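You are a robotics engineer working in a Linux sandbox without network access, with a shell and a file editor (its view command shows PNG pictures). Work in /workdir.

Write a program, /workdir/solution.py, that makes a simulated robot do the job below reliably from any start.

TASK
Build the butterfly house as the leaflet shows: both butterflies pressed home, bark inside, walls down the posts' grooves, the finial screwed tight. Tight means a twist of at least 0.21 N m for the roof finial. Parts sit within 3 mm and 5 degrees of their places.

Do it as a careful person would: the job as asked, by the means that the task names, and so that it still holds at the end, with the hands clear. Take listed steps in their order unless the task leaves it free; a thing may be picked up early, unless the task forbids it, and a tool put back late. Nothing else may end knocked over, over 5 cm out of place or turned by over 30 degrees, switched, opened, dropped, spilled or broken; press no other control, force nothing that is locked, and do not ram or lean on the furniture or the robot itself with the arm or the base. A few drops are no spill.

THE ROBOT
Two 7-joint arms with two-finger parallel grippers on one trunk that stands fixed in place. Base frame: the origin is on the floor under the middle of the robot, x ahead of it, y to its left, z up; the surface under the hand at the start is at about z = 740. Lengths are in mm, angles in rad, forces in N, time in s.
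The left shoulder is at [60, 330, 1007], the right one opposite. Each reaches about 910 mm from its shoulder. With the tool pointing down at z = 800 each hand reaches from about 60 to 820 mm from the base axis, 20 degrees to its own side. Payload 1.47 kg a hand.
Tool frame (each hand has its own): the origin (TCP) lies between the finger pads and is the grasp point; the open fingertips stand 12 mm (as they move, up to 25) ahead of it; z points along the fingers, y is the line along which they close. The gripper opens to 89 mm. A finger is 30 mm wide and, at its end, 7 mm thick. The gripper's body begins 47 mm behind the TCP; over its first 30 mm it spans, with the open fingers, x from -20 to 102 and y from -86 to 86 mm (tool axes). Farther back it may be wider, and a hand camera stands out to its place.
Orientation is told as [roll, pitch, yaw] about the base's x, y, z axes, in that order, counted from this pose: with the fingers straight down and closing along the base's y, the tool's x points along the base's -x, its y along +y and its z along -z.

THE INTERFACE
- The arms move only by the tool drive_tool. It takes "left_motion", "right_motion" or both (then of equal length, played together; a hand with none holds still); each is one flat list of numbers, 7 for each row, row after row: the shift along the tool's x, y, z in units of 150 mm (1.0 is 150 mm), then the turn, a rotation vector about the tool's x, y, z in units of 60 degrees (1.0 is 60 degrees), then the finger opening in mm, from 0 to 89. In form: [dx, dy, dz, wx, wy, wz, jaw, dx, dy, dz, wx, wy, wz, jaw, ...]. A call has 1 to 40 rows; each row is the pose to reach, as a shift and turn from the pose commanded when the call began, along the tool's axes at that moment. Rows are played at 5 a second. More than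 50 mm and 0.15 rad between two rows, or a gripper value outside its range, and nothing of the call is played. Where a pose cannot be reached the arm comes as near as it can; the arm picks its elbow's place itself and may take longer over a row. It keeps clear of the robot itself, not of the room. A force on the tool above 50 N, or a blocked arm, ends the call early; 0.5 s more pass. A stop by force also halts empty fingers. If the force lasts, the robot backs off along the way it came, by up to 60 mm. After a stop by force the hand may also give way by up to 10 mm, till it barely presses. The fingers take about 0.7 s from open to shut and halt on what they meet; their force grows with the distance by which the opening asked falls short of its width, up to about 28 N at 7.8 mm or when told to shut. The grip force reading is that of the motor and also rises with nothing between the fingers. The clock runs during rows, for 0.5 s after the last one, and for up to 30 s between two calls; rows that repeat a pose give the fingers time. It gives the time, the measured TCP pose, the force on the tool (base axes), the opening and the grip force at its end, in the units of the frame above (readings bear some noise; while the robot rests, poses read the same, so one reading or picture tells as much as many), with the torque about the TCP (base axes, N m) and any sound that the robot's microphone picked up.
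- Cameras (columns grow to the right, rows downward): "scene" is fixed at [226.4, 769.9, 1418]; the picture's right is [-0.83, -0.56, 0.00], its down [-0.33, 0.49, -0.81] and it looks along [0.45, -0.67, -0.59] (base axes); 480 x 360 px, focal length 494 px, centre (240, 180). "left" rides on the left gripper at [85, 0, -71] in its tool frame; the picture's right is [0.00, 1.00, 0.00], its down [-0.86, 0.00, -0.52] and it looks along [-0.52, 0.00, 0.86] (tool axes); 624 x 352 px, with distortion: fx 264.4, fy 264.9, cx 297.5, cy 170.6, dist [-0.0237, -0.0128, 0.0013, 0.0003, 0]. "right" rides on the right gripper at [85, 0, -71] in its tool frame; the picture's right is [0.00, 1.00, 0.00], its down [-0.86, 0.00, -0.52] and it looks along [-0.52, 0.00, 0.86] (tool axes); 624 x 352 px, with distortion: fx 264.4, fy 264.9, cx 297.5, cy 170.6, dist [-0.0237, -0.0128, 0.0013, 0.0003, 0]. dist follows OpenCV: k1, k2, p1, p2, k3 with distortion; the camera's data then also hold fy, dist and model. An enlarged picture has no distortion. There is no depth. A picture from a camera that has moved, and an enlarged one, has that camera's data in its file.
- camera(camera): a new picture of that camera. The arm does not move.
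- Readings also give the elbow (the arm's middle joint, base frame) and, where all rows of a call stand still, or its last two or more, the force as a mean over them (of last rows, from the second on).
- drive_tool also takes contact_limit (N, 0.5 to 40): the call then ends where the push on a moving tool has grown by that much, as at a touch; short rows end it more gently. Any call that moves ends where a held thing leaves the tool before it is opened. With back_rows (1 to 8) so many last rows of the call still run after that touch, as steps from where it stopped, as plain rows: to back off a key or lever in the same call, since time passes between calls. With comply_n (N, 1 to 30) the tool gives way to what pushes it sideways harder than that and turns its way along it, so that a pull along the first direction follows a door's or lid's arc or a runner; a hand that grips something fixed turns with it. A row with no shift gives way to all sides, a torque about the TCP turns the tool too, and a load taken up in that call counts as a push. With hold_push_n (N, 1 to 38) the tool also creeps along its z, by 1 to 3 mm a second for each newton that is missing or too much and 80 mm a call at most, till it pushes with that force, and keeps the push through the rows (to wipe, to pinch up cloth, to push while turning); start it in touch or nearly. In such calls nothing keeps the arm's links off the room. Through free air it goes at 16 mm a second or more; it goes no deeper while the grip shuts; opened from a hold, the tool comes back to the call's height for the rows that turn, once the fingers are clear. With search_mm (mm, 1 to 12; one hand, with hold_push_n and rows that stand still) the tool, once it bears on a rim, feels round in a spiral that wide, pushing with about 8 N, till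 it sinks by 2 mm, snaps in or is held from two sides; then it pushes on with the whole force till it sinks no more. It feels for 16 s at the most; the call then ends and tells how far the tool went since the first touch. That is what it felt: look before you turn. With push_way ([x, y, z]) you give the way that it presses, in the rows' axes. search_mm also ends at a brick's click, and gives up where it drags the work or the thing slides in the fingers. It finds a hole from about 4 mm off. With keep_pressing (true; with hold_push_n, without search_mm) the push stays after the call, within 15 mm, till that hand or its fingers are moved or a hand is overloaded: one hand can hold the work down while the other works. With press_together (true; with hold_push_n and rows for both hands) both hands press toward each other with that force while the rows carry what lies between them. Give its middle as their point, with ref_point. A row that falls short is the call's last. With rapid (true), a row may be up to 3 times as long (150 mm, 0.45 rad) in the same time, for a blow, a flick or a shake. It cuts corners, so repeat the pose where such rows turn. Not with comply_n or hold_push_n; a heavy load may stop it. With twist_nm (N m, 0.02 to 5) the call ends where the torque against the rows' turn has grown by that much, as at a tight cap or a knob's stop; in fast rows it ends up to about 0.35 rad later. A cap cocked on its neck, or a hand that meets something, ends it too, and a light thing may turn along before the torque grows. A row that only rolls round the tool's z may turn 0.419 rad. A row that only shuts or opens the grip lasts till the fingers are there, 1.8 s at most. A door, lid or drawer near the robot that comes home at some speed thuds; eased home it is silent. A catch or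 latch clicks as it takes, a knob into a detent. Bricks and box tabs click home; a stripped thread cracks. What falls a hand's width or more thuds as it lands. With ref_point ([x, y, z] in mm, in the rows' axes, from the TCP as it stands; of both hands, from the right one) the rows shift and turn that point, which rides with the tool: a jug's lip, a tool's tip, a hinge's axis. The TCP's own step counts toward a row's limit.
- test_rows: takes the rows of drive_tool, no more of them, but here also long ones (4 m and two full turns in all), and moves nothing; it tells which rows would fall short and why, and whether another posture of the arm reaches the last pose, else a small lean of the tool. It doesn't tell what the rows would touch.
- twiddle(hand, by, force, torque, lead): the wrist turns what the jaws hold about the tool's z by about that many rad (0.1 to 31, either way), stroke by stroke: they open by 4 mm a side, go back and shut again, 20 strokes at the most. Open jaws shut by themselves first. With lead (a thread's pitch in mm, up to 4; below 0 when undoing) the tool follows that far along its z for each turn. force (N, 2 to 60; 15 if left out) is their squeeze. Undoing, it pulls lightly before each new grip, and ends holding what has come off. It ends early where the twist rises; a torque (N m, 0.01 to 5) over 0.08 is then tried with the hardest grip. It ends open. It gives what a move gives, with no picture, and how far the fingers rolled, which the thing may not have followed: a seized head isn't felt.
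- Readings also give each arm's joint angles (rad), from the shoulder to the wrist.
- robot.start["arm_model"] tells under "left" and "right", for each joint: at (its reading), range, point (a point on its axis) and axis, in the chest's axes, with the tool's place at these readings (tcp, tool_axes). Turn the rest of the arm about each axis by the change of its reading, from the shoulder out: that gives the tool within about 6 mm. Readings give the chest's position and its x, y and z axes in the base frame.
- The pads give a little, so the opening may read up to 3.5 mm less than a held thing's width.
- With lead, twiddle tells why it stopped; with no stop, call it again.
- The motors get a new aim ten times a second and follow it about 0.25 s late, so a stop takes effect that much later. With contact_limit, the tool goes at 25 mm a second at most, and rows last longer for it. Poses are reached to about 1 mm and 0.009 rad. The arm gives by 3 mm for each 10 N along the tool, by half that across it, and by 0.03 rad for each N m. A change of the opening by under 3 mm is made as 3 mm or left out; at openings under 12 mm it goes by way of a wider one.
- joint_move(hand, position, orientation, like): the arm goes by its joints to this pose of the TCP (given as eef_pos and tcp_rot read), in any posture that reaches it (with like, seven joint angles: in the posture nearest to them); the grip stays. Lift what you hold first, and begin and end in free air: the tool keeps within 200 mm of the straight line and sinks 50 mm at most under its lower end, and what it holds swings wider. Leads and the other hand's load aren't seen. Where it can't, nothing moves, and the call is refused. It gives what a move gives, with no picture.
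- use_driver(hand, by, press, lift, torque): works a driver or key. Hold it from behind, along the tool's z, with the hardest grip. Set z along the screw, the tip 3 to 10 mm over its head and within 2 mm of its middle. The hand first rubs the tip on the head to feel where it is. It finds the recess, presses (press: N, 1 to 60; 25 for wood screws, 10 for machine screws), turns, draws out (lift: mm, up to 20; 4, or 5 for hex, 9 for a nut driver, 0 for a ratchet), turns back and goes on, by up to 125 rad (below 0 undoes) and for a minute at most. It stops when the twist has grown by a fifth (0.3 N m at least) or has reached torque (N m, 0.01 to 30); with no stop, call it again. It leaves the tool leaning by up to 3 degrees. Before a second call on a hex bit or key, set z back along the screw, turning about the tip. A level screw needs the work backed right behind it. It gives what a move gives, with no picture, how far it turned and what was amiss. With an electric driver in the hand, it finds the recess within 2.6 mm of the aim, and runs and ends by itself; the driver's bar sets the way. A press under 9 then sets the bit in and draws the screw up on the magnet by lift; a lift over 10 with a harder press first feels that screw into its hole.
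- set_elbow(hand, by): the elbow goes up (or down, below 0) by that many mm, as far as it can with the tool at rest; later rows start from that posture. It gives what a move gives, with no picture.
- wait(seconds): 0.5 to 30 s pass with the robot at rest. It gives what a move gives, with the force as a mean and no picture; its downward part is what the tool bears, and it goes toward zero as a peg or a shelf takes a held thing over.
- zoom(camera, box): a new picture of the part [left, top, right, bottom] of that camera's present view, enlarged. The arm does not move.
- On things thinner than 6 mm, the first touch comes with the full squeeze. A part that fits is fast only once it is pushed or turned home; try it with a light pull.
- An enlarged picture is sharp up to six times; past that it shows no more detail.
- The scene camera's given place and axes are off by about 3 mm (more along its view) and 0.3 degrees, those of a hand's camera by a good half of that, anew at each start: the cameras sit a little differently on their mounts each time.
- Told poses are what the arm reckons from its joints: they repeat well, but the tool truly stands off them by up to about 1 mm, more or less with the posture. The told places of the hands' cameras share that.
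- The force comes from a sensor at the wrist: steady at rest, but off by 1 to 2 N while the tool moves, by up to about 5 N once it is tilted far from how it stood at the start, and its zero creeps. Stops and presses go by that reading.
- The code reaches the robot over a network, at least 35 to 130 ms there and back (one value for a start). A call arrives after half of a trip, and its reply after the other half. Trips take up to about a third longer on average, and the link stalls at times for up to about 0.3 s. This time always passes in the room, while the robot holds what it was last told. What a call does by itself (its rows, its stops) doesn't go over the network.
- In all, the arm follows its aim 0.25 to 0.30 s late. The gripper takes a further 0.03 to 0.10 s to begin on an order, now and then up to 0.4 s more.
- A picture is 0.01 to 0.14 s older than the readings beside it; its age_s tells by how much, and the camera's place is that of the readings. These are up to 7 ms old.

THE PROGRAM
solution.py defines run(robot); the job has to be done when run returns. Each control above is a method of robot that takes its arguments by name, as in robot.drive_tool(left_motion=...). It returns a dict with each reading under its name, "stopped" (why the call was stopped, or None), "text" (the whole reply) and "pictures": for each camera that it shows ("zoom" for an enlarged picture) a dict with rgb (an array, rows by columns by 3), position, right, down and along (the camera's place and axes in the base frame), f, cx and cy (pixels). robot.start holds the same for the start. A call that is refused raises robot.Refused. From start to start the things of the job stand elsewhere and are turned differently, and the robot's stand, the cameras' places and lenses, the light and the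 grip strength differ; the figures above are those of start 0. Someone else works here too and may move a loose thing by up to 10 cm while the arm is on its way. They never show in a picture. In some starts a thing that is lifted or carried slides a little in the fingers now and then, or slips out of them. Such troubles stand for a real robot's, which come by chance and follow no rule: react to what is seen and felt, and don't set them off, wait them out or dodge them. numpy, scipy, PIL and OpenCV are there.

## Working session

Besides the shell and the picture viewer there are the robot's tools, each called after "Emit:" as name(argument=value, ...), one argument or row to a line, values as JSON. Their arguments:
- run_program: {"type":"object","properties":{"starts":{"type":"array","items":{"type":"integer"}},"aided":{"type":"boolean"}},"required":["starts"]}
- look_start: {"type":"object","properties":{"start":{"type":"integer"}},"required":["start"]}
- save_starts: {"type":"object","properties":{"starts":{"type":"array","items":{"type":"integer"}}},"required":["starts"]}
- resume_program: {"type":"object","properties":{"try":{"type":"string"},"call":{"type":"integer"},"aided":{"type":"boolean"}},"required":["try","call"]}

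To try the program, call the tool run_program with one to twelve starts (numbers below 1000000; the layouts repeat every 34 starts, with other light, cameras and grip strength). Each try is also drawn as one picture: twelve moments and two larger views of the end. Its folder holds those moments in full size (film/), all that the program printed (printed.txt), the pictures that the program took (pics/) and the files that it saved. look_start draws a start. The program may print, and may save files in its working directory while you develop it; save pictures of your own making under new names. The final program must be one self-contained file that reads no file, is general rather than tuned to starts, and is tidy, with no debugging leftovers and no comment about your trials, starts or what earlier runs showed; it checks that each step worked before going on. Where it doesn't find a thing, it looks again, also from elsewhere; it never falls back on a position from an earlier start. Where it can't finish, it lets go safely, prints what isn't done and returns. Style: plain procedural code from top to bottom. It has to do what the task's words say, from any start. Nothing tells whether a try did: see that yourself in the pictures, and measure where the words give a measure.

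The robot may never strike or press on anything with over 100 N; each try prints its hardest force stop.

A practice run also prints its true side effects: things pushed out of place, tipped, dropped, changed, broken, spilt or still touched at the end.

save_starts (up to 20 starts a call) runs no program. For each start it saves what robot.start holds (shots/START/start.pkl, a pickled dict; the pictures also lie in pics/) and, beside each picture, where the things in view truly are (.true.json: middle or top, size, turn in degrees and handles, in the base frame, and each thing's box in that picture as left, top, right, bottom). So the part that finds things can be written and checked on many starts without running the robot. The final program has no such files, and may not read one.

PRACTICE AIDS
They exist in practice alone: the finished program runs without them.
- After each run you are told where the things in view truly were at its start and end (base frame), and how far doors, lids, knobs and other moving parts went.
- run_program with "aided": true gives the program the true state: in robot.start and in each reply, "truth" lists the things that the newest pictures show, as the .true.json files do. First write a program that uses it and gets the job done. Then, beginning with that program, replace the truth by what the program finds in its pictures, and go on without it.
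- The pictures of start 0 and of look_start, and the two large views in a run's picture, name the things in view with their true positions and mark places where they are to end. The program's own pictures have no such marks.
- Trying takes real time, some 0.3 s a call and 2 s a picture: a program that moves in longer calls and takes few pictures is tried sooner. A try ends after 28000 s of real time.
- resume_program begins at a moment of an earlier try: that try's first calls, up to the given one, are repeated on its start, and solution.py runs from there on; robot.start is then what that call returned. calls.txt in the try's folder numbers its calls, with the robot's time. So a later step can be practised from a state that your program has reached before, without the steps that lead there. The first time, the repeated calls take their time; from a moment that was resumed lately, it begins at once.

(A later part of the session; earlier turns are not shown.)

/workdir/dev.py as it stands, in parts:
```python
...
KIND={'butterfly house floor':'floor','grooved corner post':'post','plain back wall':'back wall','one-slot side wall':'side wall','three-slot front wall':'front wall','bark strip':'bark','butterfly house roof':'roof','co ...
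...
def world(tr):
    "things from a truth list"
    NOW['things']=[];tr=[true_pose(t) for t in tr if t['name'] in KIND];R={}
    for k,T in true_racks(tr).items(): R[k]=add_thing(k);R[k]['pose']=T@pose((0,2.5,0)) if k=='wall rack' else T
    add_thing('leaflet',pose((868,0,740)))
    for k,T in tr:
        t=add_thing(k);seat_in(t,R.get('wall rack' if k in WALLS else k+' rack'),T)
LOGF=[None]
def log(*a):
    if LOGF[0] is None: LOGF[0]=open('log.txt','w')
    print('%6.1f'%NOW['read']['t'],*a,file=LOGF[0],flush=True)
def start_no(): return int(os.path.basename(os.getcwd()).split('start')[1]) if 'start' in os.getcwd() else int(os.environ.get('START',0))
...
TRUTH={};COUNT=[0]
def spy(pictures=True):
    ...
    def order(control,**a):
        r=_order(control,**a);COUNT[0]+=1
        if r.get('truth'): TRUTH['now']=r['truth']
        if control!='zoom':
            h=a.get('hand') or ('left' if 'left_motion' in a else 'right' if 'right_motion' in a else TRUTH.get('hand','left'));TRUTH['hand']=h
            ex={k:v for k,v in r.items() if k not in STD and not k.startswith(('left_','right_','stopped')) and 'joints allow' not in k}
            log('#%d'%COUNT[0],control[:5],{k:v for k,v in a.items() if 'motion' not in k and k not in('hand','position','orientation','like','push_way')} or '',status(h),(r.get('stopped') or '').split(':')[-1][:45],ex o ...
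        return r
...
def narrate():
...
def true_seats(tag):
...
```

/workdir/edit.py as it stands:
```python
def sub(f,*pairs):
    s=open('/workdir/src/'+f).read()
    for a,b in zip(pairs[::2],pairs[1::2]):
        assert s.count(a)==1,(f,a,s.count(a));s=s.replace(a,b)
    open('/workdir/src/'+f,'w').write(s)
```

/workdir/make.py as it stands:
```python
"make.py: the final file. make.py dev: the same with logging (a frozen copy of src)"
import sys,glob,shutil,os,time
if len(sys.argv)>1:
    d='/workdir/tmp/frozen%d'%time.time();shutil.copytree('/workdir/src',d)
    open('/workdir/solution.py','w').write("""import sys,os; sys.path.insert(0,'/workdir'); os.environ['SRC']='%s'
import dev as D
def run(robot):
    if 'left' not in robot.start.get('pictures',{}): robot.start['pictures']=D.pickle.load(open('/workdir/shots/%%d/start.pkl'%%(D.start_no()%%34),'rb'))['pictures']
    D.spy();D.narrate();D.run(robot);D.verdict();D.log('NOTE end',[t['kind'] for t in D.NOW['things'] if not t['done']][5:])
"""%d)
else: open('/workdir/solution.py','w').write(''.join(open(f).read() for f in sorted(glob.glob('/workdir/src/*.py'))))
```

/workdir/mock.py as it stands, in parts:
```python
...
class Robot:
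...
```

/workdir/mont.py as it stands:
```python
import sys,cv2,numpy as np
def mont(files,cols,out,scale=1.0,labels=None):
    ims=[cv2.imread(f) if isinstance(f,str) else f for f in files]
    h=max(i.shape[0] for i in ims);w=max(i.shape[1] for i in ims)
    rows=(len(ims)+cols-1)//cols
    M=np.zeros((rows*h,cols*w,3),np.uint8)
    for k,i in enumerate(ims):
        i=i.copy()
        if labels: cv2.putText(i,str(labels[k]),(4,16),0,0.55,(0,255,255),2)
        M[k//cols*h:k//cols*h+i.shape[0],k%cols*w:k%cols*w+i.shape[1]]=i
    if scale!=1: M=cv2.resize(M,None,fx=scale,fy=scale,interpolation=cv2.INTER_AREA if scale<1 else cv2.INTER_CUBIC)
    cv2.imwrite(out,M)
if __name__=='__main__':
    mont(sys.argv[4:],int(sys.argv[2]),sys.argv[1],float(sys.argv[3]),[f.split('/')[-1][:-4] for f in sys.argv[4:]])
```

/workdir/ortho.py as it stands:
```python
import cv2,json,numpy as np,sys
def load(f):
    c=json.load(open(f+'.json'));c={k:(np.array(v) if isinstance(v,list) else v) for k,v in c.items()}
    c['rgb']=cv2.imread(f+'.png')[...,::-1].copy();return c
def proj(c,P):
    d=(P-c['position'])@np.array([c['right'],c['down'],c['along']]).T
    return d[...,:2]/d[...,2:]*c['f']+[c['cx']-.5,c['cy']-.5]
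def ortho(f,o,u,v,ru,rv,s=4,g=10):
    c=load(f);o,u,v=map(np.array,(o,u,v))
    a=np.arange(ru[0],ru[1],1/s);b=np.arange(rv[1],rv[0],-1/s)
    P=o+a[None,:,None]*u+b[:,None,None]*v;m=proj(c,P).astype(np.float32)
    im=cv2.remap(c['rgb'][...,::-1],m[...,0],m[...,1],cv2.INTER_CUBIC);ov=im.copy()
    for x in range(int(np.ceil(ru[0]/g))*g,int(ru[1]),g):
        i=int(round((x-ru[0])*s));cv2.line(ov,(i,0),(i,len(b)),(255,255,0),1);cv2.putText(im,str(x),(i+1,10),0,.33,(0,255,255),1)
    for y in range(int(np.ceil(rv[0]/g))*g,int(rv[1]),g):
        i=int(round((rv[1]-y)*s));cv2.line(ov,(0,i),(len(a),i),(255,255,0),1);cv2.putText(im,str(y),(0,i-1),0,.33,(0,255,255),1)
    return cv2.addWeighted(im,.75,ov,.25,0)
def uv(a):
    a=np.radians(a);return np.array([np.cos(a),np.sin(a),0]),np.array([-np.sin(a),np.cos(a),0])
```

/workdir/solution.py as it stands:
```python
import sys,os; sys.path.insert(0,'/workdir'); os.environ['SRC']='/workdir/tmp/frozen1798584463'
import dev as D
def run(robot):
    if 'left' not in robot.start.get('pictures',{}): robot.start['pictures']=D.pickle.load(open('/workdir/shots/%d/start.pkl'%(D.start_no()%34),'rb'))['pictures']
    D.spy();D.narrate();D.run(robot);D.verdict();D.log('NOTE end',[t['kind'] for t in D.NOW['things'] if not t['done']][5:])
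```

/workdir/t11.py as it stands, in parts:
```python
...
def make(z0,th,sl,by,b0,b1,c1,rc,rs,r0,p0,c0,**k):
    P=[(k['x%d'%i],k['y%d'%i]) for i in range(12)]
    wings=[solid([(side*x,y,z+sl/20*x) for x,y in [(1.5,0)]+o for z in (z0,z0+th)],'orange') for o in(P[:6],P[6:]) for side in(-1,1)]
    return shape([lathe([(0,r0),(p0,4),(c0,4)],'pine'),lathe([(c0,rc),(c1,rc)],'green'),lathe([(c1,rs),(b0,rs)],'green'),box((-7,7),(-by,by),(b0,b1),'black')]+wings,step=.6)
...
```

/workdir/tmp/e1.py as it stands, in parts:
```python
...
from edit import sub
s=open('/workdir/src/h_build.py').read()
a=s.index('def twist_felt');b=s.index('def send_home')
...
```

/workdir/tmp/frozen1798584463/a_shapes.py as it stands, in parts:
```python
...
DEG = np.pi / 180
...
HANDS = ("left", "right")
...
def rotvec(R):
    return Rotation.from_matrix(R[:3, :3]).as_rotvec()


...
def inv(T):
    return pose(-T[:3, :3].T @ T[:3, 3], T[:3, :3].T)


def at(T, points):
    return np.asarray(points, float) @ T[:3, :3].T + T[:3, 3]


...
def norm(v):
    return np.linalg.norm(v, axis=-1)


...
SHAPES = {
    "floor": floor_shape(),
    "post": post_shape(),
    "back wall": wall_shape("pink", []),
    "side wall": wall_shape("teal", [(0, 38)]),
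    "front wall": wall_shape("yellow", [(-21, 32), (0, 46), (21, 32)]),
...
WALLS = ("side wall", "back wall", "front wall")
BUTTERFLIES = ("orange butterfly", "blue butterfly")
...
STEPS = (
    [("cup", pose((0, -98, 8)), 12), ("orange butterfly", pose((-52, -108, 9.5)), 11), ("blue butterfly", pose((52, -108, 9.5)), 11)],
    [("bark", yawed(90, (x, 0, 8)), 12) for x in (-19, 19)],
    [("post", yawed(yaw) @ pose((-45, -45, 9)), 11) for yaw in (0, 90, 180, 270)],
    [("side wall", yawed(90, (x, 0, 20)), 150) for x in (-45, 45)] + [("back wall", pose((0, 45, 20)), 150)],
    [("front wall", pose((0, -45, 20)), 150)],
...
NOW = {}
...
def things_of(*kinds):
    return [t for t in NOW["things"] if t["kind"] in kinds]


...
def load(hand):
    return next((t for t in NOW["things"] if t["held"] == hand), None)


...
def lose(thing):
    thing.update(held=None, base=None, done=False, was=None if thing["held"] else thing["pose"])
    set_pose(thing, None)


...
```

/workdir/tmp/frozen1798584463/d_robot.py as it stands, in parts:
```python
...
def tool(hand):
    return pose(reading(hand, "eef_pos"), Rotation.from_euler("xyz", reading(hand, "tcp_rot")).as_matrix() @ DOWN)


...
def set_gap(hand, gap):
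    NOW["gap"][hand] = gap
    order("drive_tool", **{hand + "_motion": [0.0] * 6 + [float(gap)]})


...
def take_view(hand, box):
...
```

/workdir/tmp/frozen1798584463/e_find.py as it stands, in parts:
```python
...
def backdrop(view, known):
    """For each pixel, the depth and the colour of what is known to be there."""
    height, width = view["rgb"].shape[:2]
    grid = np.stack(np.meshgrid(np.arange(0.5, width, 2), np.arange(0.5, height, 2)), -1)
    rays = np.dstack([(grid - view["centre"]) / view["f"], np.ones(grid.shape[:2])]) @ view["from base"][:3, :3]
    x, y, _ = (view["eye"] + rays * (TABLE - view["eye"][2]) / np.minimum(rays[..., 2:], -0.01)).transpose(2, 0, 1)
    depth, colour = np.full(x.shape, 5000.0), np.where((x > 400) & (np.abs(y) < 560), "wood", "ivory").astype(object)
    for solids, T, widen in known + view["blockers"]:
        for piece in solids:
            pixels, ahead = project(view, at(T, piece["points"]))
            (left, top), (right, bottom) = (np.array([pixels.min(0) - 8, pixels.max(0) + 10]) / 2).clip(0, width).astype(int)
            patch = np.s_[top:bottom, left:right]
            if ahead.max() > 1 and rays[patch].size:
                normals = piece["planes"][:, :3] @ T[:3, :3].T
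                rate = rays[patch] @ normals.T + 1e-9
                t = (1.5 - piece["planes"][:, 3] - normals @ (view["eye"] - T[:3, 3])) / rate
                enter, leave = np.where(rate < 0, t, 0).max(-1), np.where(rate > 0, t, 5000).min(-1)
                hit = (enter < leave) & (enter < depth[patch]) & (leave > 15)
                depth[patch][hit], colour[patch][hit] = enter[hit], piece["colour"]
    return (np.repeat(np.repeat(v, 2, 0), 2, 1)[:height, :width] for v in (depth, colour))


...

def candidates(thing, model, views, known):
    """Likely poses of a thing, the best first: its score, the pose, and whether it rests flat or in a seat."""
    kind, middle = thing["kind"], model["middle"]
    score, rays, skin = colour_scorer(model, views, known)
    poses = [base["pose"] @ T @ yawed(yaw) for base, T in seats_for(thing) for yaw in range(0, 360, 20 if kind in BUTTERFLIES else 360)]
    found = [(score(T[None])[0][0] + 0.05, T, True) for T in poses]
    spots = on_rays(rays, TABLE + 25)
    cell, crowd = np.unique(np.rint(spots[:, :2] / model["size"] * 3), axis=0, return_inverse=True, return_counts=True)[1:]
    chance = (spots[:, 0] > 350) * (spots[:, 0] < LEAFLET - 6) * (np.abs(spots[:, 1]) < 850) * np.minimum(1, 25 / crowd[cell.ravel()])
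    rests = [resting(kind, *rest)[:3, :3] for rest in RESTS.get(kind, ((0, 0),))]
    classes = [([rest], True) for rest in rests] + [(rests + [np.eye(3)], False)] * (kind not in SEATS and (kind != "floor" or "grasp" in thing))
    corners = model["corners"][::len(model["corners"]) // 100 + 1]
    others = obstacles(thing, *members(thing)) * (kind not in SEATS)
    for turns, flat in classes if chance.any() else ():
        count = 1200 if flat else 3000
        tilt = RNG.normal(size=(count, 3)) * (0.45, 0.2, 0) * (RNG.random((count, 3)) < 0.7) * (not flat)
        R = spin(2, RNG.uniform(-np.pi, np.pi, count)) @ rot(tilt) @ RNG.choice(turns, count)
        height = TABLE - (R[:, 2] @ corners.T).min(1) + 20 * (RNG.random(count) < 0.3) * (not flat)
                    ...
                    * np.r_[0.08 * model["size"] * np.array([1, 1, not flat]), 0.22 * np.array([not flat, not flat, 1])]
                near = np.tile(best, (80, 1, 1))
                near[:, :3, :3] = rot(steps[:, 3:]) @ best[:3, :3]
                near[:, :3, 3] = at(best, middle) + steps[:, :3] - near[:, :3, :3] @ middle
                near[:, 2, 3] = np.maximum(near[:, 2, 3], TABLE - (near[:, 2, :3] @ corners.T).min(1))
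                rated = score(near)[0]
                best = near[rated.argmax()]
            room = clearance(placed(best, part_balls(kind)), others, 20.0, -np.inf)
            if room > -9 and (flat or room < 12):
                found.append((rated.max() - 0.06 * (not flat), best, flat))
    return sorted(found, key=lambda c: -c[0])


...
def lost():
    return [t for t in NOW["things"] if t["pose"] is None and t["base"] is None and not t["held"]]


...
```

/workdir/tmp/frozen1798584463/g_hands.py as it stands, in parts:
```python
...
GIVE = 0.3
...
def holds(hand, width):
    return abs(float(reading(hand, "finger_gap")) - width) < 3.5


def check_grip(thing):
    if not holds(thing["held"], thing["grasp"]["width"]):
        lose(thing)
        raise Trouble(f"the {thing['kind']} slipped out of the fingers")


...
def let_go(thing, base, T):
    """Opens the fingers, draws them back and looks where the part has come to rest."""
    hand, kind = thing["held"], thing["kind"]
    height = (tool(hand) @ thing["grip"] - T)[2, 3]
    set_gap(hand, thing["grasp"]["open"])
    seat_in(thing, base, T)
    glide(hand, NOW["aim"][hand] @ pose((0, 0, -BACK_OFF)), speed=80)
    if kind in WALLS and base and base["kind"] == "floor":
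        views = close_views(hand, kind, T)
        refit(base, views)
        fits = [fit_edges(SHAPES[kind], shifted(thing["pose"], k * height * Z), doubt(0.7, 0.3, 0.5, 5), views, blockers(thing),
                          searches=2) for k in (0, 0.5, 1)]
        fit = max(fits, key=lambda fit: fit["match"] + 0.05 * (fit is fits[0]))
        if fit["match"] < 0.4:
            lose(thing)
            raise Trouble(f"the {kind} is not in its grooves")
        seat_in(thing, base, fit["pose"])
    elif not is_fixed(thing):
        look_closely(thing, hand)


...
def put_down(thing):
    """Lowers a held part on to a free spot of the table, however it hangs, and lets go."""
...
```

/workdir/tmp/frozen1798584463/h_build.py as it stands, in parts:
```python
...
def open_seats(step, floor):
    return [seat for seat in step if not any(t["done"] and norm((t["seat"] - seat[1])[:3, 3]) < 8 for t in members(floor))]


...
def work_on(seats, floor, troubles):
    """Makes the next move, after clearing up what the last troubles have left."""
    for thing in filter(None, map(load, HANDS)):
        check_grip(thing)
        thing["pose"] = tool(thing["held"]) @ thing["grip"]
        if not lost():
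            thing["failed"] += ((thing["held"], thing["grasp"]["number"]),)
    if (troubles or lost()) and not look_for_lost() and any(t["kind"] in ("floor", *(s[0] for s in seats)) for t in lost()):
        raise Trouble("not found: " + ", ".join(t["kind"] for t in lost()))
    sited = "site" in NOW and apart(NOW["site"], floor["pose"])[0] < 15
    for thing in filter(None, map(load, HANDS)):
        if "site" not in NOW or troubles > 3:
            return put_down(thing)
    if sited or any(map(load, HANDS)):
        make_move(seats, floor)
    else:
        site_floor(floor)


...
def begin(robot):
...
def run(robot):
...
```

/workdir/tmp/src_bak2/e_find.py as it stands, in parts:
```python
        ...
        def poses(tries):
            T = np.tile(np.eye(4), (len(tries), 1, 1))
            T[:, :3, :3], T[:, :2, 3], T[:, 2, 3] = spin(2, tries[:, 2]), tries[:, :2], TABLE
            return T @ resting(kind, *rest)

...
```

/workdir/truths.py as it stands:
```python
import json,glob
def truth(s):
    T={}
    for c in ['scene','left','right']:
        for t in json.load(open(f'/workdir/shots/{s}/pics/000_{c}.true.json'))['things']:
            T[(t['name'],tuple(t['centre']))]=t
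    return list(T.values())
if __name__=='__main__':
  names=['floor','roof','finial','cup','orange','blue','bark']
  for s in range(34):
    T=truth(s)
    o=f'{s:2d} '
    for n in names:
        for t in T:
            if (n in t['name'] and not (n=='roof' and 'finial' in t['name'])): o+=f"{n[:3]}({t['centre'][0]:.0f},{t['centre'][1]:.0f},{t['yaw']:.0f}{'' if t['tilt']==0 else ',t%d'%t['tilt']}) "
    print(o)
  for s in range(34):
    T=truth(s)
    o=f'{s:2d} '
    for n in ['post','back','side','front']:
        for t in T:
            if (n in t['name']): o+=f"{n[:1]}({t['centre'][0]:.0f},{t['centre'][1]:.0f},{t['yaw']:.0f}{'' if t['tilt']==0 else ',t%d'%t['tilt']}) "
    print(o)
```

View /workdir/tmp/a.png

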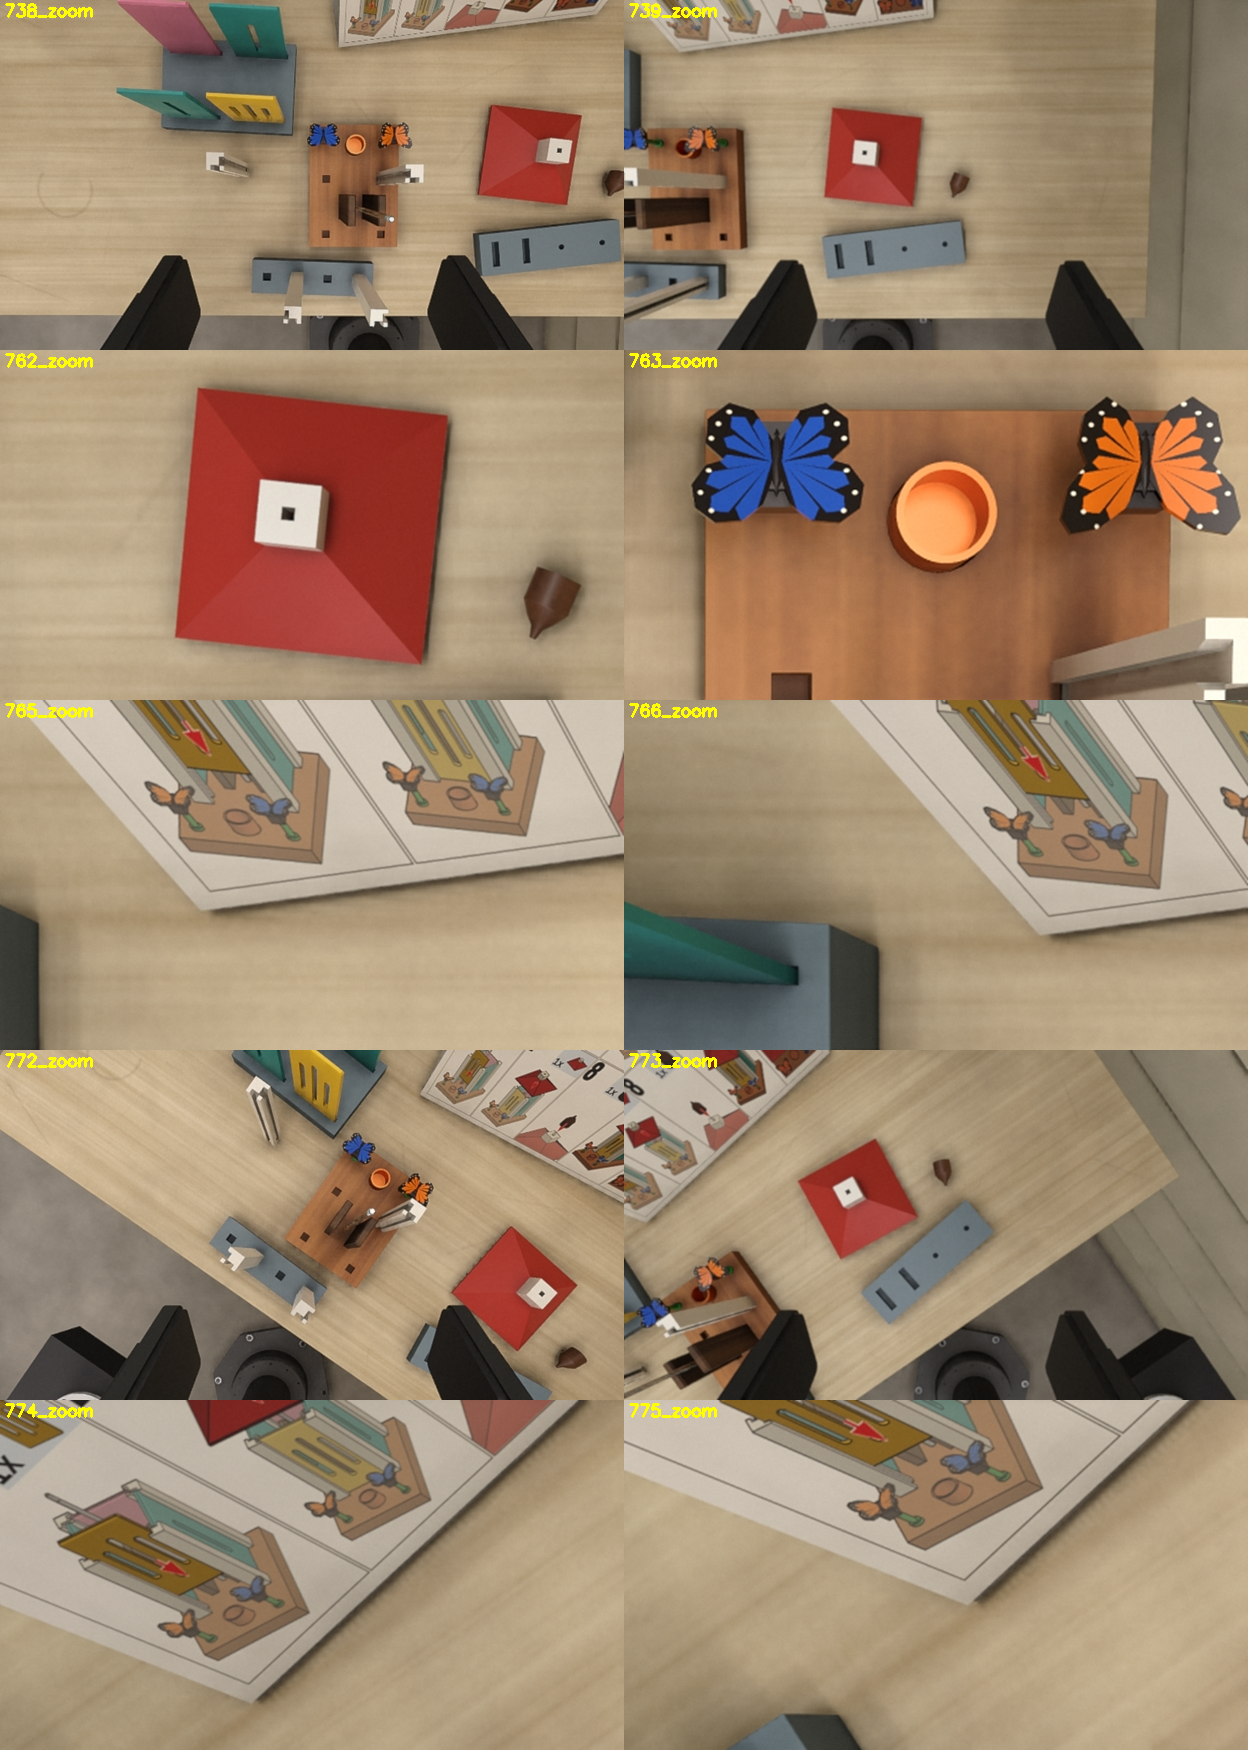

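```bash
cd /workdir && cp -r src tmp/src_bak7 && cat edit.py && cat src/b_arms.py | sed -n 1,302p
```

```text
def sub(f,*pairs):
    s=open('/workdir/src/'+f).read()
    for a,b in zip(pairs[::2],pairs[1::2]):
        assert s.count(a)==1,(f,a,s.count(a));s=s.replace(a,b)
    open('/workdir/src/'+f,'w').write(s)


# ---------------------------------------------------------------- the arms and the room that they need

TABLE = 740.0
LEAFLET = 868.0
SHOULDER = {"left": np.array([60, 330, 1007.0]), "right": np.array([60, -330, 1007.0])}
SIDE = {"left": 1, "right": -1}
SIGNS = {"left": np.array([-1, 1, -1, 1, -1, 1, -1.0]), "right": np.ones(7)}
LOWEST = np.array([-3.054, -2.024, -3.054, 0.5, -3.054, -1.658, -3.054])
HIGHEST = np.array([3.054, 2.059, 3.054, 3.0, 3.054, 2.4, 3.054])
UPPER_ARM, FOREARM, WRIST = np.array([[52.5, 0, 293], [-77.5, 0, 342.5], [-76, 0, 97]])
FLANGE = yawed(180, (0, 0, 150))
DOWN = np.diag([-1.0, 1, -1])
CAMERA = pose((85, 0, -70.5), np.array([[0, 1, 0], [-0.855, 0, -0.5186], [-0.5186, 0, 0.855]]).T)
HOUSING = [taper([(-47, 21, 49), (-105, 30, 49), (-150, 37.5, 38)]), box((-58, -30), (-16, 16), (-122, -85)),
           solid(at(CAMERA, list(itertools.product((-15, 15), (-15, 15), (-30, -1))))),
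           solid([(x, y, z) for x, z in ((30, -112), (30, -148), (104, -100), (88, -88)) for y in (-12, 12)])]
LINK_BALLS = ((4, np.outer(np.arange(-300, 1, 50), Z), 60), (5, np.array([[-40, 0, 0]]), 62),
              (6, np.outer(np.arange(-135, -20, 22), Z), 52))
# The searches for a way, in their order: the room that is wanted, the kind of search and its effort.
SEARCHES = ((25, "vias", 0), (25, "level", 0), (25, "vias", 30), (16, "level", 0), (16, "vias", 30), (16, "trees", 200),
            (9, "level", 0), (9, "trees", 300), (4, "trees", 500))


def spin(axis, angle):
    """Turns about the y axis (1) or the z axis (2) by an array of angles."""
    i, j = (axis + 1) % 3, (axis + 2) % 3
    R = np.zeros(np.shape(angle) + (3, 3))
    R[..., axis, axis] = 1
    R[..., i, i] = R[..., j, j] = np.cos(angle)
    R[..., j, i] = np.sin(angle)
    R[..., i, j] = -R[..., j, i]
    return R


def forward(hand, q):
    """The poses of the seven joints and of the tool, for one posture or for many."""
    q = np.asarray(q) * SIGNS[hand]
    frames = [pose(SHOULDER[hand])]
    for k, offset in enumerate((0, 0, 0, UPPER_ARM, FOREARM, 0, WRIST)):
        link = np.zeros(q.shape[:-1] + (4, 4))
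        link[..., :3, :3], link[..., :3, 3], link[..., 3, 3] = spin(2 - k % 2, q[..., k]), offset, 1
        frames.append(frames[-1] @ link)
    return frames[1:] + [frames[-1] @ FLANGE]


def postures(hand, T):
    """The postures that bring the tool to a pose, sampled along the last joint."""
    q7 = np.linspace(-2.9, 2.9, 120)
    flange = T @ inv(FLANGE)
    R6 = flange[:3, :3] @ spin(2, -q7)
    wrist = flange[:3, 3] - R6 @ WRIST - SHOULDER[hand]
    cosine = (norm(wrist) ** 2 - norm(UPPER_ARM) ** 2 - norm(FOREARM) ** 2) / (2 * norm(UPPER_ARM) * norm(FOREARM))
    q7, R6, wrist, cosine = (v[np.abs(cosine) < 1] for v in (q7, R6, wrist, cosine))
    q4 = np.arccos(cosine) + np.arccos(unit(UPPER_ARM) @ unit(FOREARM))
    seen4, seen6 = UPPER_ARM @ spin(1, q4) + FOREARM, np.einsum("nij,ni->nj", R6, wrist)
    cosine = seen4[:, 2] / np.hypot(seen6[:, 0], seen6[:, 2])
    q7, R6, q4, seen4, seen6, cosine = (v[np.abs(cosine) < 1] for v in (q7, R6, q4, seen4, seen6, cosine))
    q6 = -np.arccos(cosine) - np.arctan2(seen6[:, 0], seen6[:, 2])
    seen5 = np.einsum("nij,nj->ni", spin(1, q6), seen6)
    q5 = np.arctan2(seen4[:, 1], seen4[:, 0]) - np.arctan2(seen5[:, 1], seen5[:, 0])
    R3 = R6 @ spin(1, -q6) @ spin(2, -q5) @ spin(1, -q4)
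    q1, q2, q3 = np.arctan2(R3[:, 1, 2], R3[:, 0, 2]), np.arccos(R3[:, 2, 2].clip(-1, 1)), np.arctan2(R3[:, 2, 1], -R3[:, 2, 0])
    Q = np.r_[np.c_[q1, q2, q3, q4, q5, q6, q7], np.c_[q1 + np.pi, -q2, q3 + np.pi, q4, q5, q6, q7]]
    return ((Q + np.pi) % (2 * np.pi) - np.pi) * SIGNS[hand]


def strain(Q):
    """How awkward postures are: near a joint's end, stretched, twisted or with a straight wrist."""
    spare = np.minimum(Q - LOWEST, HIGHEST - Q)
    cost = 12 * (np.maximum(0.5 - spare, 0) ** 2).sum(-1) + 0.25 * (Q[..., [0, 2, 4]] ** 2).sum(-1)
    return np.where((spare.min(-1) > 0.15) & (Q[..., 5] > 0.25), cost + np.maximum(0.6 - Q[..., 5], 0), np.inf)


def follow(hand, Q, T):
    """The postures that the arm takes on a short straight way from the postures Q to the pose T (nan: none)."""
    for _ in range(12):
        frames = forward(hand, Q)
        tool = frames[7]
        miss = np.c_[(T[:3, 3] - tool[:, :3, 3]) / 300,
                     Rotation.from_matrix(T[:3, :3] @ tool[:, :3, :3].transpose(0, 2, 1)).as_rotvec()]
        if norm(miss).max() < 1e-3:
            break
        axes = np.stack([frames[k][:, :3, 2 - k % 2] for k in range(7)], 1) * SIGNS[hand][:, None]
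        arms = np.stack([tool[:, :3, 3] - frames[k][:, :3, 3] for k in range(7)], 1)
        rates = np.concatenate([np.cross(axes, arms) / 300, axes], 2)
        step = (rates @ np.linalg.solve(rates.transpose(0, 2, 1) @ rates + 1e-4 * np.eye(6), miss[..., None]))[..., 0]
        Q = Q + step / np.maximum(1, norm(step) / 0.25)[:, None]
    return np.where(norm(miss)[:, None] < 2e-3, Q, np.nan)


def dots(solids, spacing):
    """Points spread over the skins of solids, their corners among them."""
    points = [s["points"] for s in solids]
    for triangle in np.concatenate([s["triangles"] for s in solids]):
        n = int(norm(triangle - np.roll(triangle, 1, 0)).max() * 1.5 / spacing) + 1
        points.append(np.array([(i, j, n - i - j) for i in range(n + 1) for j in range(n + 1 - i)]) / n @ triangle)
    points = np.concatenate(points)
    return points[np.sort(np.unique(np.rint(points / spacing), axis=0, return_index=True)[1])]


@functools.cache
def gripper_solids(gap):
    return finger_solids(gap) + HOUSING


@functools.cache
def gripper_balls(gap, coarse=False):
    """Points on the gripper and between its fingers, with the room that each needs around it."""
    solids = gripper_solids(gap)
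    groups = ((solids[:8], 14, 3), (solids[8:], 22, 8)) if coarse else ((solids[:4], 6, 1), (solids[4:], 12, 5))
    between = [(x, 0, z, 1) for x in (-15, 0, 15) for z in (-20, -30, -40)]
    return np.concatenate([np.c_[points, np.full(len(points), room)]
                           for group, spacing, room in groups for points in [dots(group, spacing)]] + [between])


@functools.cache
def part_balls(kind):
    points = dots(SHAPES[kind]["solids"], 5 + SHAPES[kind]["size"] / 30)
    return np.c_[points, np.zeros(len(points))]


def placed(T, balls):
    """Balls (x, y, z, radius) as carried by one pose or by many."""
    centres = balls[:, :3] @ np.swapaxes(T[..., :3, :3], -1, -2) + T[..., None, :3, 3]
    return np.concatenate([centres, np.broadcast_to(balls[:, 3:], centres.shape[:-1] + (1,))], -1)


def link_balls(frames):
    return np.concatenate([placed(frames[k], np.c_[points, np.full(len(points), radius)])
                           for k, points, radius in LINK_BALLS], -2)


def clearance(balls, things, enough=25.0, table=TABLE):
    """The least room between each set of balls and the table or the things. The thin rod counts as thicker."""
    flat = balls.reshape(-1, 4)
    room = np.minimum(flat[:, 2] - flat[:, 3] - table, enough)
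    low, high = (flat[:, :3] - flat[:, 3:] - enough).T.copy(), (flat[:, :3] + flat[:, 3:] + enough).T.copy()
    for thing in things:
        model = SHAPES[thing["kind"]]
        corners = at(thing["pose"], model["corners"])
        near = np.flatnonzero(low[2] < corners[:, 2].max())
        for k in (0, 1):
            near = near[(low[k, near] < corners[:, k].max()) & (high[k, near] > corners[:, k].min())]
        if len(near):
            local = at(inv(thing["pose"]), flat[near, :3])
            for piece in model["solids"]:
                radius = flat[near, 3] + 6 * (np.sort(piece["high"] - piece["low"])[1] < 7)
                beyond = norm(local - local.clip(piece["low"], piece["high"]))
                close = beyond - radius < room[near]
                distance = outside(piece, local[close])
                distance = np.where(distance > 0, np.maximum(distance, beyond[close]), distance) - radius[close]
                room[near[close]] = np.minimum(room[near[close]], distance)
    return room.reshape(balls.shape[:-1]).min(-1)


def within_reach(hand, poses):
    return all(norm(at(T, (0, 0, -247)) - SHOULDER[hand]) < 720 and SIDE[hand] * T[1, 3] > -270 for T in poses)


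def reach(hand, poses, things):
    """The easiest postures for straight moves from the first of the poses to each other one, and their strain."""
    if not within_reach(hand, poses):
        return None
    Q = postures(hand, poses[0])
    cost = strain(Q)
    if not np.isfinite(cost).any():
        return None
    Q = Q[np.argsort(cost)[:min(np.isfinite(cost).sum(), 25):3]]
    Q = np.stack([Q] + [follow(hand, Q, T) for T in poses[1:]], 1)
    Q = Q[np.isfinite(strain(Q)).all(1)]
    if len(Q):
        Q = Q[clearance(link_balls(forward(hand, Q)), things, 10.0).min(1) > 5]
    if not len(Q):
        return None
    cost = strain(Q).max(1)
    return Q[cost.argmin()], cost.min()


def joint_distance(a, b):
    return norm((a - b) * (1.5, 1.5, 1, 1.2, 0.6, 0.6, 0.4))


def nudged(hand, q, by, yaw=0.0):
    """The posture that an arm takes when its tool shifts and turns by so much, or None if that is too awkward."""
    T = forward(hand, q)[7]
    q = follow(hand, q[None], shifted(turned(T, yaw * Z, T[:3, 3]), by))[0]
    return q if np.isfinite(strain(q)) else None


def grow_way(hand, start, goal, free_share, tries):
    """Grows a tree of postures from each end until the two meet. Returns the postures on that way."""
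    trees = [[[start]], [[goal]]]
    for k in range(tries):
        own, other = trees[k % 2], trees[1 - k % 2]
        if k % 6 < 4:
            by = RNG.normal((0, 0, 40), 70) if k % 5 else RNG.uniform(20, 150) * Z
            target = nudged(hand, own[RNG.integers(len(own))][-1], by, RNG.normal(0, 0.5) * (k % 5 > 2))
        else:
            target = start + RNG.random() * (goal - start) + RNG.normal(size=7) * RNG.uniform(0.1, 0.7)
        for tree in (own, other) if target is not None and np.isfinite(strain(target)) else ():
            path = min(tree, key=lambda path: joint_distance(path[-1], target))
            share = free_share(path[-1], target)
            if share < 1:
                target = path[-1] + 0.75 * share * (target - path[-1])
                if joint_distance(path[-1], target) < 0.05:
                    break
            tree.append(path + [target])
            if share == 1 and tree is other:
                return trees[0][-1] + trees[1][-1][-2::-1]
    return []


def shortest_way(nodes, penalties, free_share, free, tries):
    """The cheapest free way from the first of these postures to the last one. Some pairs are known to be free."""
    length = joint_distance(nodes[:, None], nodes) + penalties + penalties[:, None]
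    for _ in range(tries):
        before = dijkstra(length, indices=len(nodes) - 1, return_predecessors=True)[1]
        if before[0] < 0:
            break
        route = [0]
        while route[-1] != len(nodes) - 1:
            route.append(before[route[-1]])
        steps = list(zip(route, route[1:]))
        for a, b in steps[-1:] + steps[:-1]:
            if (a, b) not in free and free_share(nodes[a], nodes[b]) < 1:
                length[a, b] = length[b, a] = 0
                break
            free.add((a, b))
        else:
            return nodes[route]
    return None


def level_ways(hand, start, goal):
    """Ways on which the tool rises, goes across and turns about the vertical alone, then sinks; the lowest first."""
    A, B = forward(hand, np.array([start, goal]))[7]
    R, across = B[:3, :3] @ A[:3, :3].T, (B - A)[:3, 3] * (1, 1, 0)
    yaw = np.arctan2(R[1, 0] - R[0, 1], R[0, 0] + R[1, 1])
    turn = min((yaw, yaw - 2 * np.pi * np.sign(yaw)), key=lambda turn: abs(abs(turn) - abs(goal[6] - start[6])))
    turns, shifts = int(abs(turn) / 0.45) + 1, int(norm(across) / 120) + 1
    turning, shifting = [(0 * Z, turn / turns)] * turns, [(across / shifts, 0)] * shifts
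    both = [(across / max(turns, shifts), turn / max(turns, shifts))] * max(turns, shifts)
    for lift, steps in itertools.product((0, 40, 80, 120, 160), (both, shifting + turning, turning + shifting)):
        way = [start]
        for step in [((max(0, (B - A)[2, 3]) + lift) * Z, 0)] + steps:
            way.append(nudged(hand, way[-1], *step))
            if way[-1] is None:
                break
        else:
            yield way + [goal]


def find_way(hand, start, goal, groups, things, sway=None, tries=len(SEARCHES)):
    """Postures to pass on a free way to a goal, with these groups of balls riding on the tool.

    With a sway there is a load: it goes low over the bench, and tilts by at most so many degrees more than it has to."""
    ends = forward(hand, np.array([start, goal]))[7]

    def tilts(tools):
        return np.arccos((tools[:, 2, :3] @ ends[:, 2, :3].T).clip(-1, 1)).sum(1) / DEG / 2

    def room(Q):
        frames = forward(hand, Q)
        tools, riding = frames[7], [placed(frames[7], balls) for balls in groups]
        front = tools[:, 0, 3] - 355 - 3 * wanted if sway else riding[0][..., 0].min(1) - 240
        spare = np.stack([clearance(balls, things, 40.0) for balls in riding + [link_balls(frames)]] + [front], 1)
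        if sway:
            spare[(tilts(tools) > tilts(ends)[0] + sway) | (tools[:, 2, 3] > max(1100, *ends[:, 2, 3]) + 90)] = -np.inf
        return tools, spare

    def free_share(a, b):
        swing = norm(forward(hand, a)[7][:3, 3] - forward(hand, b)[7][:3, 3]) + 200 * np.abs(a - b).max()
        tools, spare = room(np.linspace(a, b, int(swing / 14) + 3))
        far = norm(tools[:, None, :3, 3] - ends[:, :3, 3])[..., None]
        free = (spare > np.minimum(wanted, (np.minimum(room_at_ends, wanted) - 3 + wanted / 120 * far).min(1))).all(1)
        return 1 if free.all() else max(0, free.argmin() - 1) / len(free)

    vias = []
    for wanted, search, count in SEARCHES[:tries]:
        room_at_ends = room(np.array([start, goal]))[1]
        for (T, q), k in itertools.product(zip(ends, (start, goal)), range(count * (search == "vias"))):
            aside = RNG.normal(size=3) * (60, 60, 0) * (k % 3) - RNG.uniform(0, 80) * T[:3, 2] * (k % 2)
            via = nudged(hand, q, 240 * ((0.618 * k + wanted / 50) % 1) ** 1.5 * Z + aside)
            if via is not None and room(via[None])[1].min() > wanted:
                vias.append(via)
        if search == "vias":
            nodes = [start, *vias, goal]
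        elif search == "trees":
            nodes = grow_way(hand, start, goal, free_share, count)
        else:
            nodes = next((way for way in (level_ways(hand, start, goal) if sway else ())
                          if all(free_share(a, b) == 1 for a, b in zip(way, way[1:]))), [])
        if nodes:
            nodes = np.array(nodes)
            height = (forward(hand, nodes)[7][:, 2, 3] - ends[:, 2, 3].max()).clip(0) * bool(sway)
            free = set() if search == "vias" else {(k, k + 1) for k in range(len(nodes))}
            way = shortest_way(nodes, 0.2 + height / 120, free_share, free, 200)
            if way is not None:
                return way
    return None
```

```bash
cd /workdir && python - <<'E'
from edit import sub
sub('e_find.py',
'''np.where((x > 400) & (np.abs(y) < 560), "wood", "ivory")''','''np.where((x > 400) & (x < LEAFLET) & (np.abs(y) < 560), "wood", "ivory")''',
'''    chance = (spots[:, 0] > 350) * (spots[:, 0] < LEAFLET - 6) * (np.abs(spots[:, 1]) < 850) * np.minimum(1, 25 / crowd[cell.ravel()])
''','''    chance = (spots[:, 0] > 350) * (spots[:, 0] < LEAFLET - 6) * (np.abs(spots[:, 1]) < 850) \\
        * np.minimum(1, 25 / crowd[cell.ravel()]) * (1 + 4 * nearness(thing, spots))
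''',
'''            if room > -9 and (flat or room < 12):
                found.append((rated.max() - 0.06 * (not flat), best, flat))
''','''            if room > -9 and (flat or room < 12) and at(best, middle)[0] < LEAFLET:
                found.append((rated.max() * (1 + 0.3 * nearness(thing, at(best, middle))) - 0.06 * (not flat), best, flat))
''',
'''def candidates(thing, model, views, known):''','''def nearness(thing, points):
    """How near points are (0 to 1) to where a thing was lost."""
    return 0 if thing["was"] is None else np.exp(-(norm((points - thing["was"][:3, 3])[..., :2]) / 180) ** 2)


def candidates(thing, model, views, known):''')
sub('a_shapes.py','''done=False, was=None if thing["held"] else thing["pose"])''','''done=False, was=thing["pose"])''')
sub('g_hands.py','''    if not holds(thing["held"], thing["grasp"]["width"]):
        lose(thing)
''','''    thing["pose"] = tool(thing["held"]) @ thing["grip"]
    if not holds(thing["held"], thing["grasp"]["width"]):
        lose(thing)
''',
'''    set_gap(hand, thing["grasp"]["open"])
    lose(thing)
''','''    set_gap(hand, thing["grasp"]["open"])
    thing["pose"] = tool(hand) @ thing["grip"]
    lose(thing)
''')
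sub('h_build.py','''        thing["pose"] = tool(thing["held"]) @ thing["grip"]
        if not lost''','''        if not lost''')
E
cat >> dev.py <<'E'
# ---- fault injection (practice only): the fingers are opened in the middle of a carry, to try the recovery
class GiveUp(Exception): pass
def truth_of(kind,near=None):
    c=[t for t in TRUTH.get('now',[]) if KIND.get(t['name'])==kind]
    return [(np.round(t['centre']).astype(int).tolist(),'tilt',t['tilt'],'yaw',t['yaw']) for t in c]
def snapshot():
    th=NOW['things'];idx=lambda b:next(i for i,t in enumerate(th) if t is b)
    return [dict({k:v for k,v in t.items() if k!='base'},base=None if t['base'] is None else idx(t['base'])) for t in th]
def restore(snap):
    NOW['things']=[dict(t) for t in snap]
    for t in NOW['things']: t['base']=None if t['base'] is None else NOW['things'][t['base']]
def save_case(tag):
    tiles={}
    for h in HANDS:
        tiles[h]=[]
        for x0,y0,w,hh in [(45,0,510,288)]+[(x,y,178,100) for x in (0,149,298,446) for y in (0,84,168,252)]:
            v=take_view(h,(x0,y0,x0+w,y0+hh));tiles[h].append(dict(jpg=cv2.imencode('.jpg',v['rgb'],[1,95])[1],**{k:v[k] for k in('f','centre','eye','from base')}))
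    order('camera',camera='scene')
    pickle.dump(dict(things=snapshot(),tiles=tiles,truth=TRUTH.get('now'),now={k:NOW[k] for k in('mount','wood','gap','aim','gauged')},read={k:v for k,v in NOW['read'].items() if k not in('pictures','truth')}),open(f'case_{tag}.pkl','wb'))
def inject(chance,seed=0,most=6,cases=True):
    g=globals();rng=np.random.default_rng(start_no()+1000*seed);S=dict(rows=None,n=0,case=False,notfound=0)
    _play,_carry,_find,_work=g['play'],g['carry'],g['find'],g['work_on']
    def carry(thing,way):
        k=thing['kind'];p=chance.get(k,chance.get('wall',0) if k in WALLS else chance.get('butterfly',0) if k in BUTTERFLIES else 0)
        d=norm((tool(way['hand'])-way['pose']@inv(thing['grip']))[:3,3])
        S['rows']=int(rng.uniform(0,1)*(d/20+6)) if rng.random()<p and S['n']<most and thing.get('drops',0)<1 else None
        try: return _carry(thing,way)
        finally: S['rows']=None
    def play(hand,poses,**o):
        th=load(hand)
        if S['rows'] is None or not th or sys._getframe(1).f_code.co_name!='travel': return _play(hand,poses,**o)
        if S['rows']>=len(poses): S['rows']-=len(poses);return _play(hand,poses,**o)
        k=S['rows'];S['rows']=None;S['n']+=1;S['case']=cases;th['drops']=th.get('drops',0)+1
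        part=list(poses[:k+3]);gaps=[0]*k+[min(89,th['grasp']['width']+12)]*3
        rows=[float(v) for T,gp in zip(part,gaps) for s in [inv(NOW['aim'][hand])@T] for v in (*s[:3,3]/150,*rotvec(s)/(60*DEG),gp)]
        order('drive_tool',**{hand+'_motion':rows});NOW['aim'][hand]=tool(hand);set_gap(hand,min(89,th['grasp']['width']+12));order('wait',seconds=2);set_gap(hand,0)
        r=order('camera',camera='scene');cv2.imwrite(f'drop{S["n"]}.jpg',order('zoom',camera='scene',box=[60.,20.,420.,290.])['pictures']['zoom']['rgb'][...,::-1])
        log('NOTE DROP',S['n'],th['kind'],'from',at(tool(hand)@th['grip'],SHAPES[th['kind']]['middle']).round(),'truth',truth_of(th['kind']));true_seats('drop')
        return False
    def find(thing,views):
        if S['case']: S['case']=False;save_case(S['n'])
        return _find(thing,views)
    def work_on(seats,floor,troubles):
        if troubles>=7 or S['notfound']>=2:
            S['notfound']=0;th=next((t for t in lost()+NOW['things'] if t['kind'] in [s[0] for s in seats] and not t['done'] and (t['pose'] is None or t.get('drops'))),None) or next(t for t in NOW['things'] if t['kind'] in [s[0] for s in seats] and not t['done'])
            order('camera',camera='scene');log('NOTE GIVE UP',th['kind'],truth_of(th['kind']));raise GiveUp(th)
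        try: r=_work(seats,floor,troubles);S['notfound']=0;return r
        except Trouble as e: S['notfound']=(S['notfound']+1)*str(e).startswith('not found');raise
    _build=g['build']
    def build():
        while True:
            try: return _build()
            except GiveUp as e:
                th=e.args[0]
                if th['kind'] in('floor','post','roof','finial'): return
                if th['held']: put_down(th)
                step=next(s for s in STEPS if any(x[0]==th['kind'] for x in s));x=next(x for x in open_seats(step,things_of('floor')[0]) if x[0]==th['kind'])
                step[:]=[y for y in step if y is not x];th['drops']=9
                NOW['things']=[t for t in NOW['things'] if t is not th or t['pose'] is not None]
    g.update(play=play,carry=carry,find=find,work_on=work_on,build=build)
E
python - <<'E'
s=open('/workdir/make.py').read()
s=s.replace('''D.spy();D.narrate();D.run(robot)''','''D.spy();D.narrate();%s;D.run(robot)''').replace('"""%d)','"""%(d,sys.argv[2] if len(sys.argv)>2 else "pass"))')
open('/workdir/make.py','w').write(s)
E
python make.py dev "D.inject({'floor':.1,'cup':.15,'butterfly':.2,'bark':.35,'post':.3,'wall':.35,'roof':.4,'finial':.3})" && cat solution.py && timeout 500 python smoke.py 17; cat brief.sh show.sh seg.sh
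```

```text
import sys,os; sys.path.insert(0,'/workdir'); os.environ['SRC']='/workdir/tmp/frozen1798588505'
import dev as D
def run(robot):
    if 'left' not in robot.start.get('pictures',{}): robot.start['pictures']=D.pickle.load(open('/workdir/shots/%d/start.pkl'%(D.start_no()%34),'rb'))['pictures']
    D.spy();D.narrate();D.inject({'floor':.1,'cup':.15,'butterfly':.2,'bark':.35,'post':.3,'wall':.35,'roof':.4,'finial':.3});D.run(robot);D.verdict();D.log('NOTE end',[t['kind'] for t in D.NOW['things'] if not t['done']][5:])
17 131s sim 524 []
#!/bin/bash
# brief.sh RUNPREFIX : troubles and verdicts
for d in runs/$1_start*; do echo "== $d $(tail -1 $d/log.txt | cut -c1-60)"; grep -E "TROUBLE|VERDICT|TWIDDLE|put down|thud|crack" $d/log.txt | sed -E "s/ f \[.*m \[[^]]*\]//; s/TROUBLE //; s/ +/ /g" | cut -c1-${2:-170} | head -${3:-14}; done
#!/bin/bash
# show.sh run  : the main events
grep -E "MOVE|TRUE|VERDICT|PUSHED|TWIDDLE|LEFT|TROUBLE|NO ROUTE|NOT SEEN|SEAT|heard|NOTE" runs/$1/log.txt | sed -E "s/ f \[.*m \[[^]]*\]//" | cut -c1-${2:-130}
#!/bin/bash
sed -E 's/ m \[[^]]*\]//; s/the force on the tool changed by as much as/STOP/; s/\{.contact_limit.: ([0-9])\}/c\1/; s/ err \[[^]]*\]//; s/ +/ /g' runs/$1/log.txt | awk -v a=$2 -v b=$3 '$1>=a && $1<=b' | cut -c1-${4:-150}
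```

```bash
cd /workdir && cat > tmp/t_inj.py <<'E'
import sys;sys.path.insert(0,'/workdir')
import dev,mock,os,numpy as np
from truths import truth
mock.Robot.camera=lambda s,camera:s.out()
_z=mock.Robot.zoom
mock.Robot.zoom=lambda s,camera,box:_z(s,'left' if camera=='scene' else camera,box)
dev.fit_edges=lambda m,T0,e,v,b,about=None,searches=1: dict(pose=T0,match=.9,errors=e,about=T0[:3,3],length=999)
dev.holds=lambda h,w: dev.NOW['gap'][h]==0 and not (dev.load(h) or {}).get('drops')
os.chdir('/workdir/tmp');os.environ['START']='0';dev.spy(False);dev.narrate();dev.inject({'cup':1,'butterfly':1,'finial':0})
dev.LOGF[0]=open('inj.txt','w');dev.begin(mock.Robot(0));dev.world(truth(0));dev.NOW['wood']=dict.fromkeys(dev.HANDS,np.array([128,128,128.]))
dev.STEPS=dev.STEPS[:2]
dev.build()
E
timeout 500 python tmp/t_inj.py; grep -E "NOTE|TROUBLE" tmp/inj.txt | cut -c1-150 | head -30; ls -la tmp/case_*
```

```text
the arm stopped on its way; trying again
the cup slipped out of the fingers; trying again
not found: cup; trying again
not found: cup; trying again
the arm stopped on its way; trying again
the orange butterfly slipped out of the fingers; trying again
not found: orange butterfly; trying again
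not found: orange butterfly; trying again
the arm stopped on its way; trying again
the blue butterfly slipped out of the fingers; trying again
not found: blue butterfly; trying again
not found: blue butterfly; trying again
   0.0 NOTE rehearse [540.  76. 115.] 0.0 []
  16.3 NOTE DROP 1 cup from [ 460. -171.  950.] truth []
  16.3 TROUBLE the arm stopped on its way
  16.3 NOTE lost cup
  16.3 TROUBLE the cup slipped out of the fingers
  40.5 TROUBLE not found: cup
  62.3 TROUBLE not found: cup
  62.3 NOTE GIVE UP cup []
  72.0 NOTE DROP 2 orange butterfly from [ 610. -303.  828.] truth []
  72.0 TROUBLE the arm stopped on its way
  72.0 NOTE lost orange butterfly
  72.0 TROUBLE the orange butterfly slipped out of the fingers
  96.1 TROUBLE not found: orange butterfly
 118.0 TROUBLE not found: orange butterfly
 118.0 NOTE GIVE UP orange butterfly []
 131.6 NOTE DROP 3 blue butterfly from [ 510. -359. 1001.] truth []
 131.6 TROUBLE the arm stopped on its way
 131.6 NOTE lost blue butterfly
 131.6 TROUBLE the blue butterfly slipped out of the fingers
 155.9 TROUBLE not found: blue butterfly
 177.7 TROUBLE not found: blue butterfly
 177.7 NOTE GIVE UP blue butterfly []
-rw-r--r-- 1 agent agent 159635 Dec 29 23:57 tmp/case_1.pkl
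-rw-r--r-- 1 agent agent 159456 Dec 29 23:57 tmp/case_2.pkl
-rw-r--r-- 1 agent agent 159232 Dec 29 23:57 tmp/case_3.pkl
```

```bash
cd /workdir && rm -f tmp/case_*.pkl tmp/drop*.jpg
```

```text
(no output)
```

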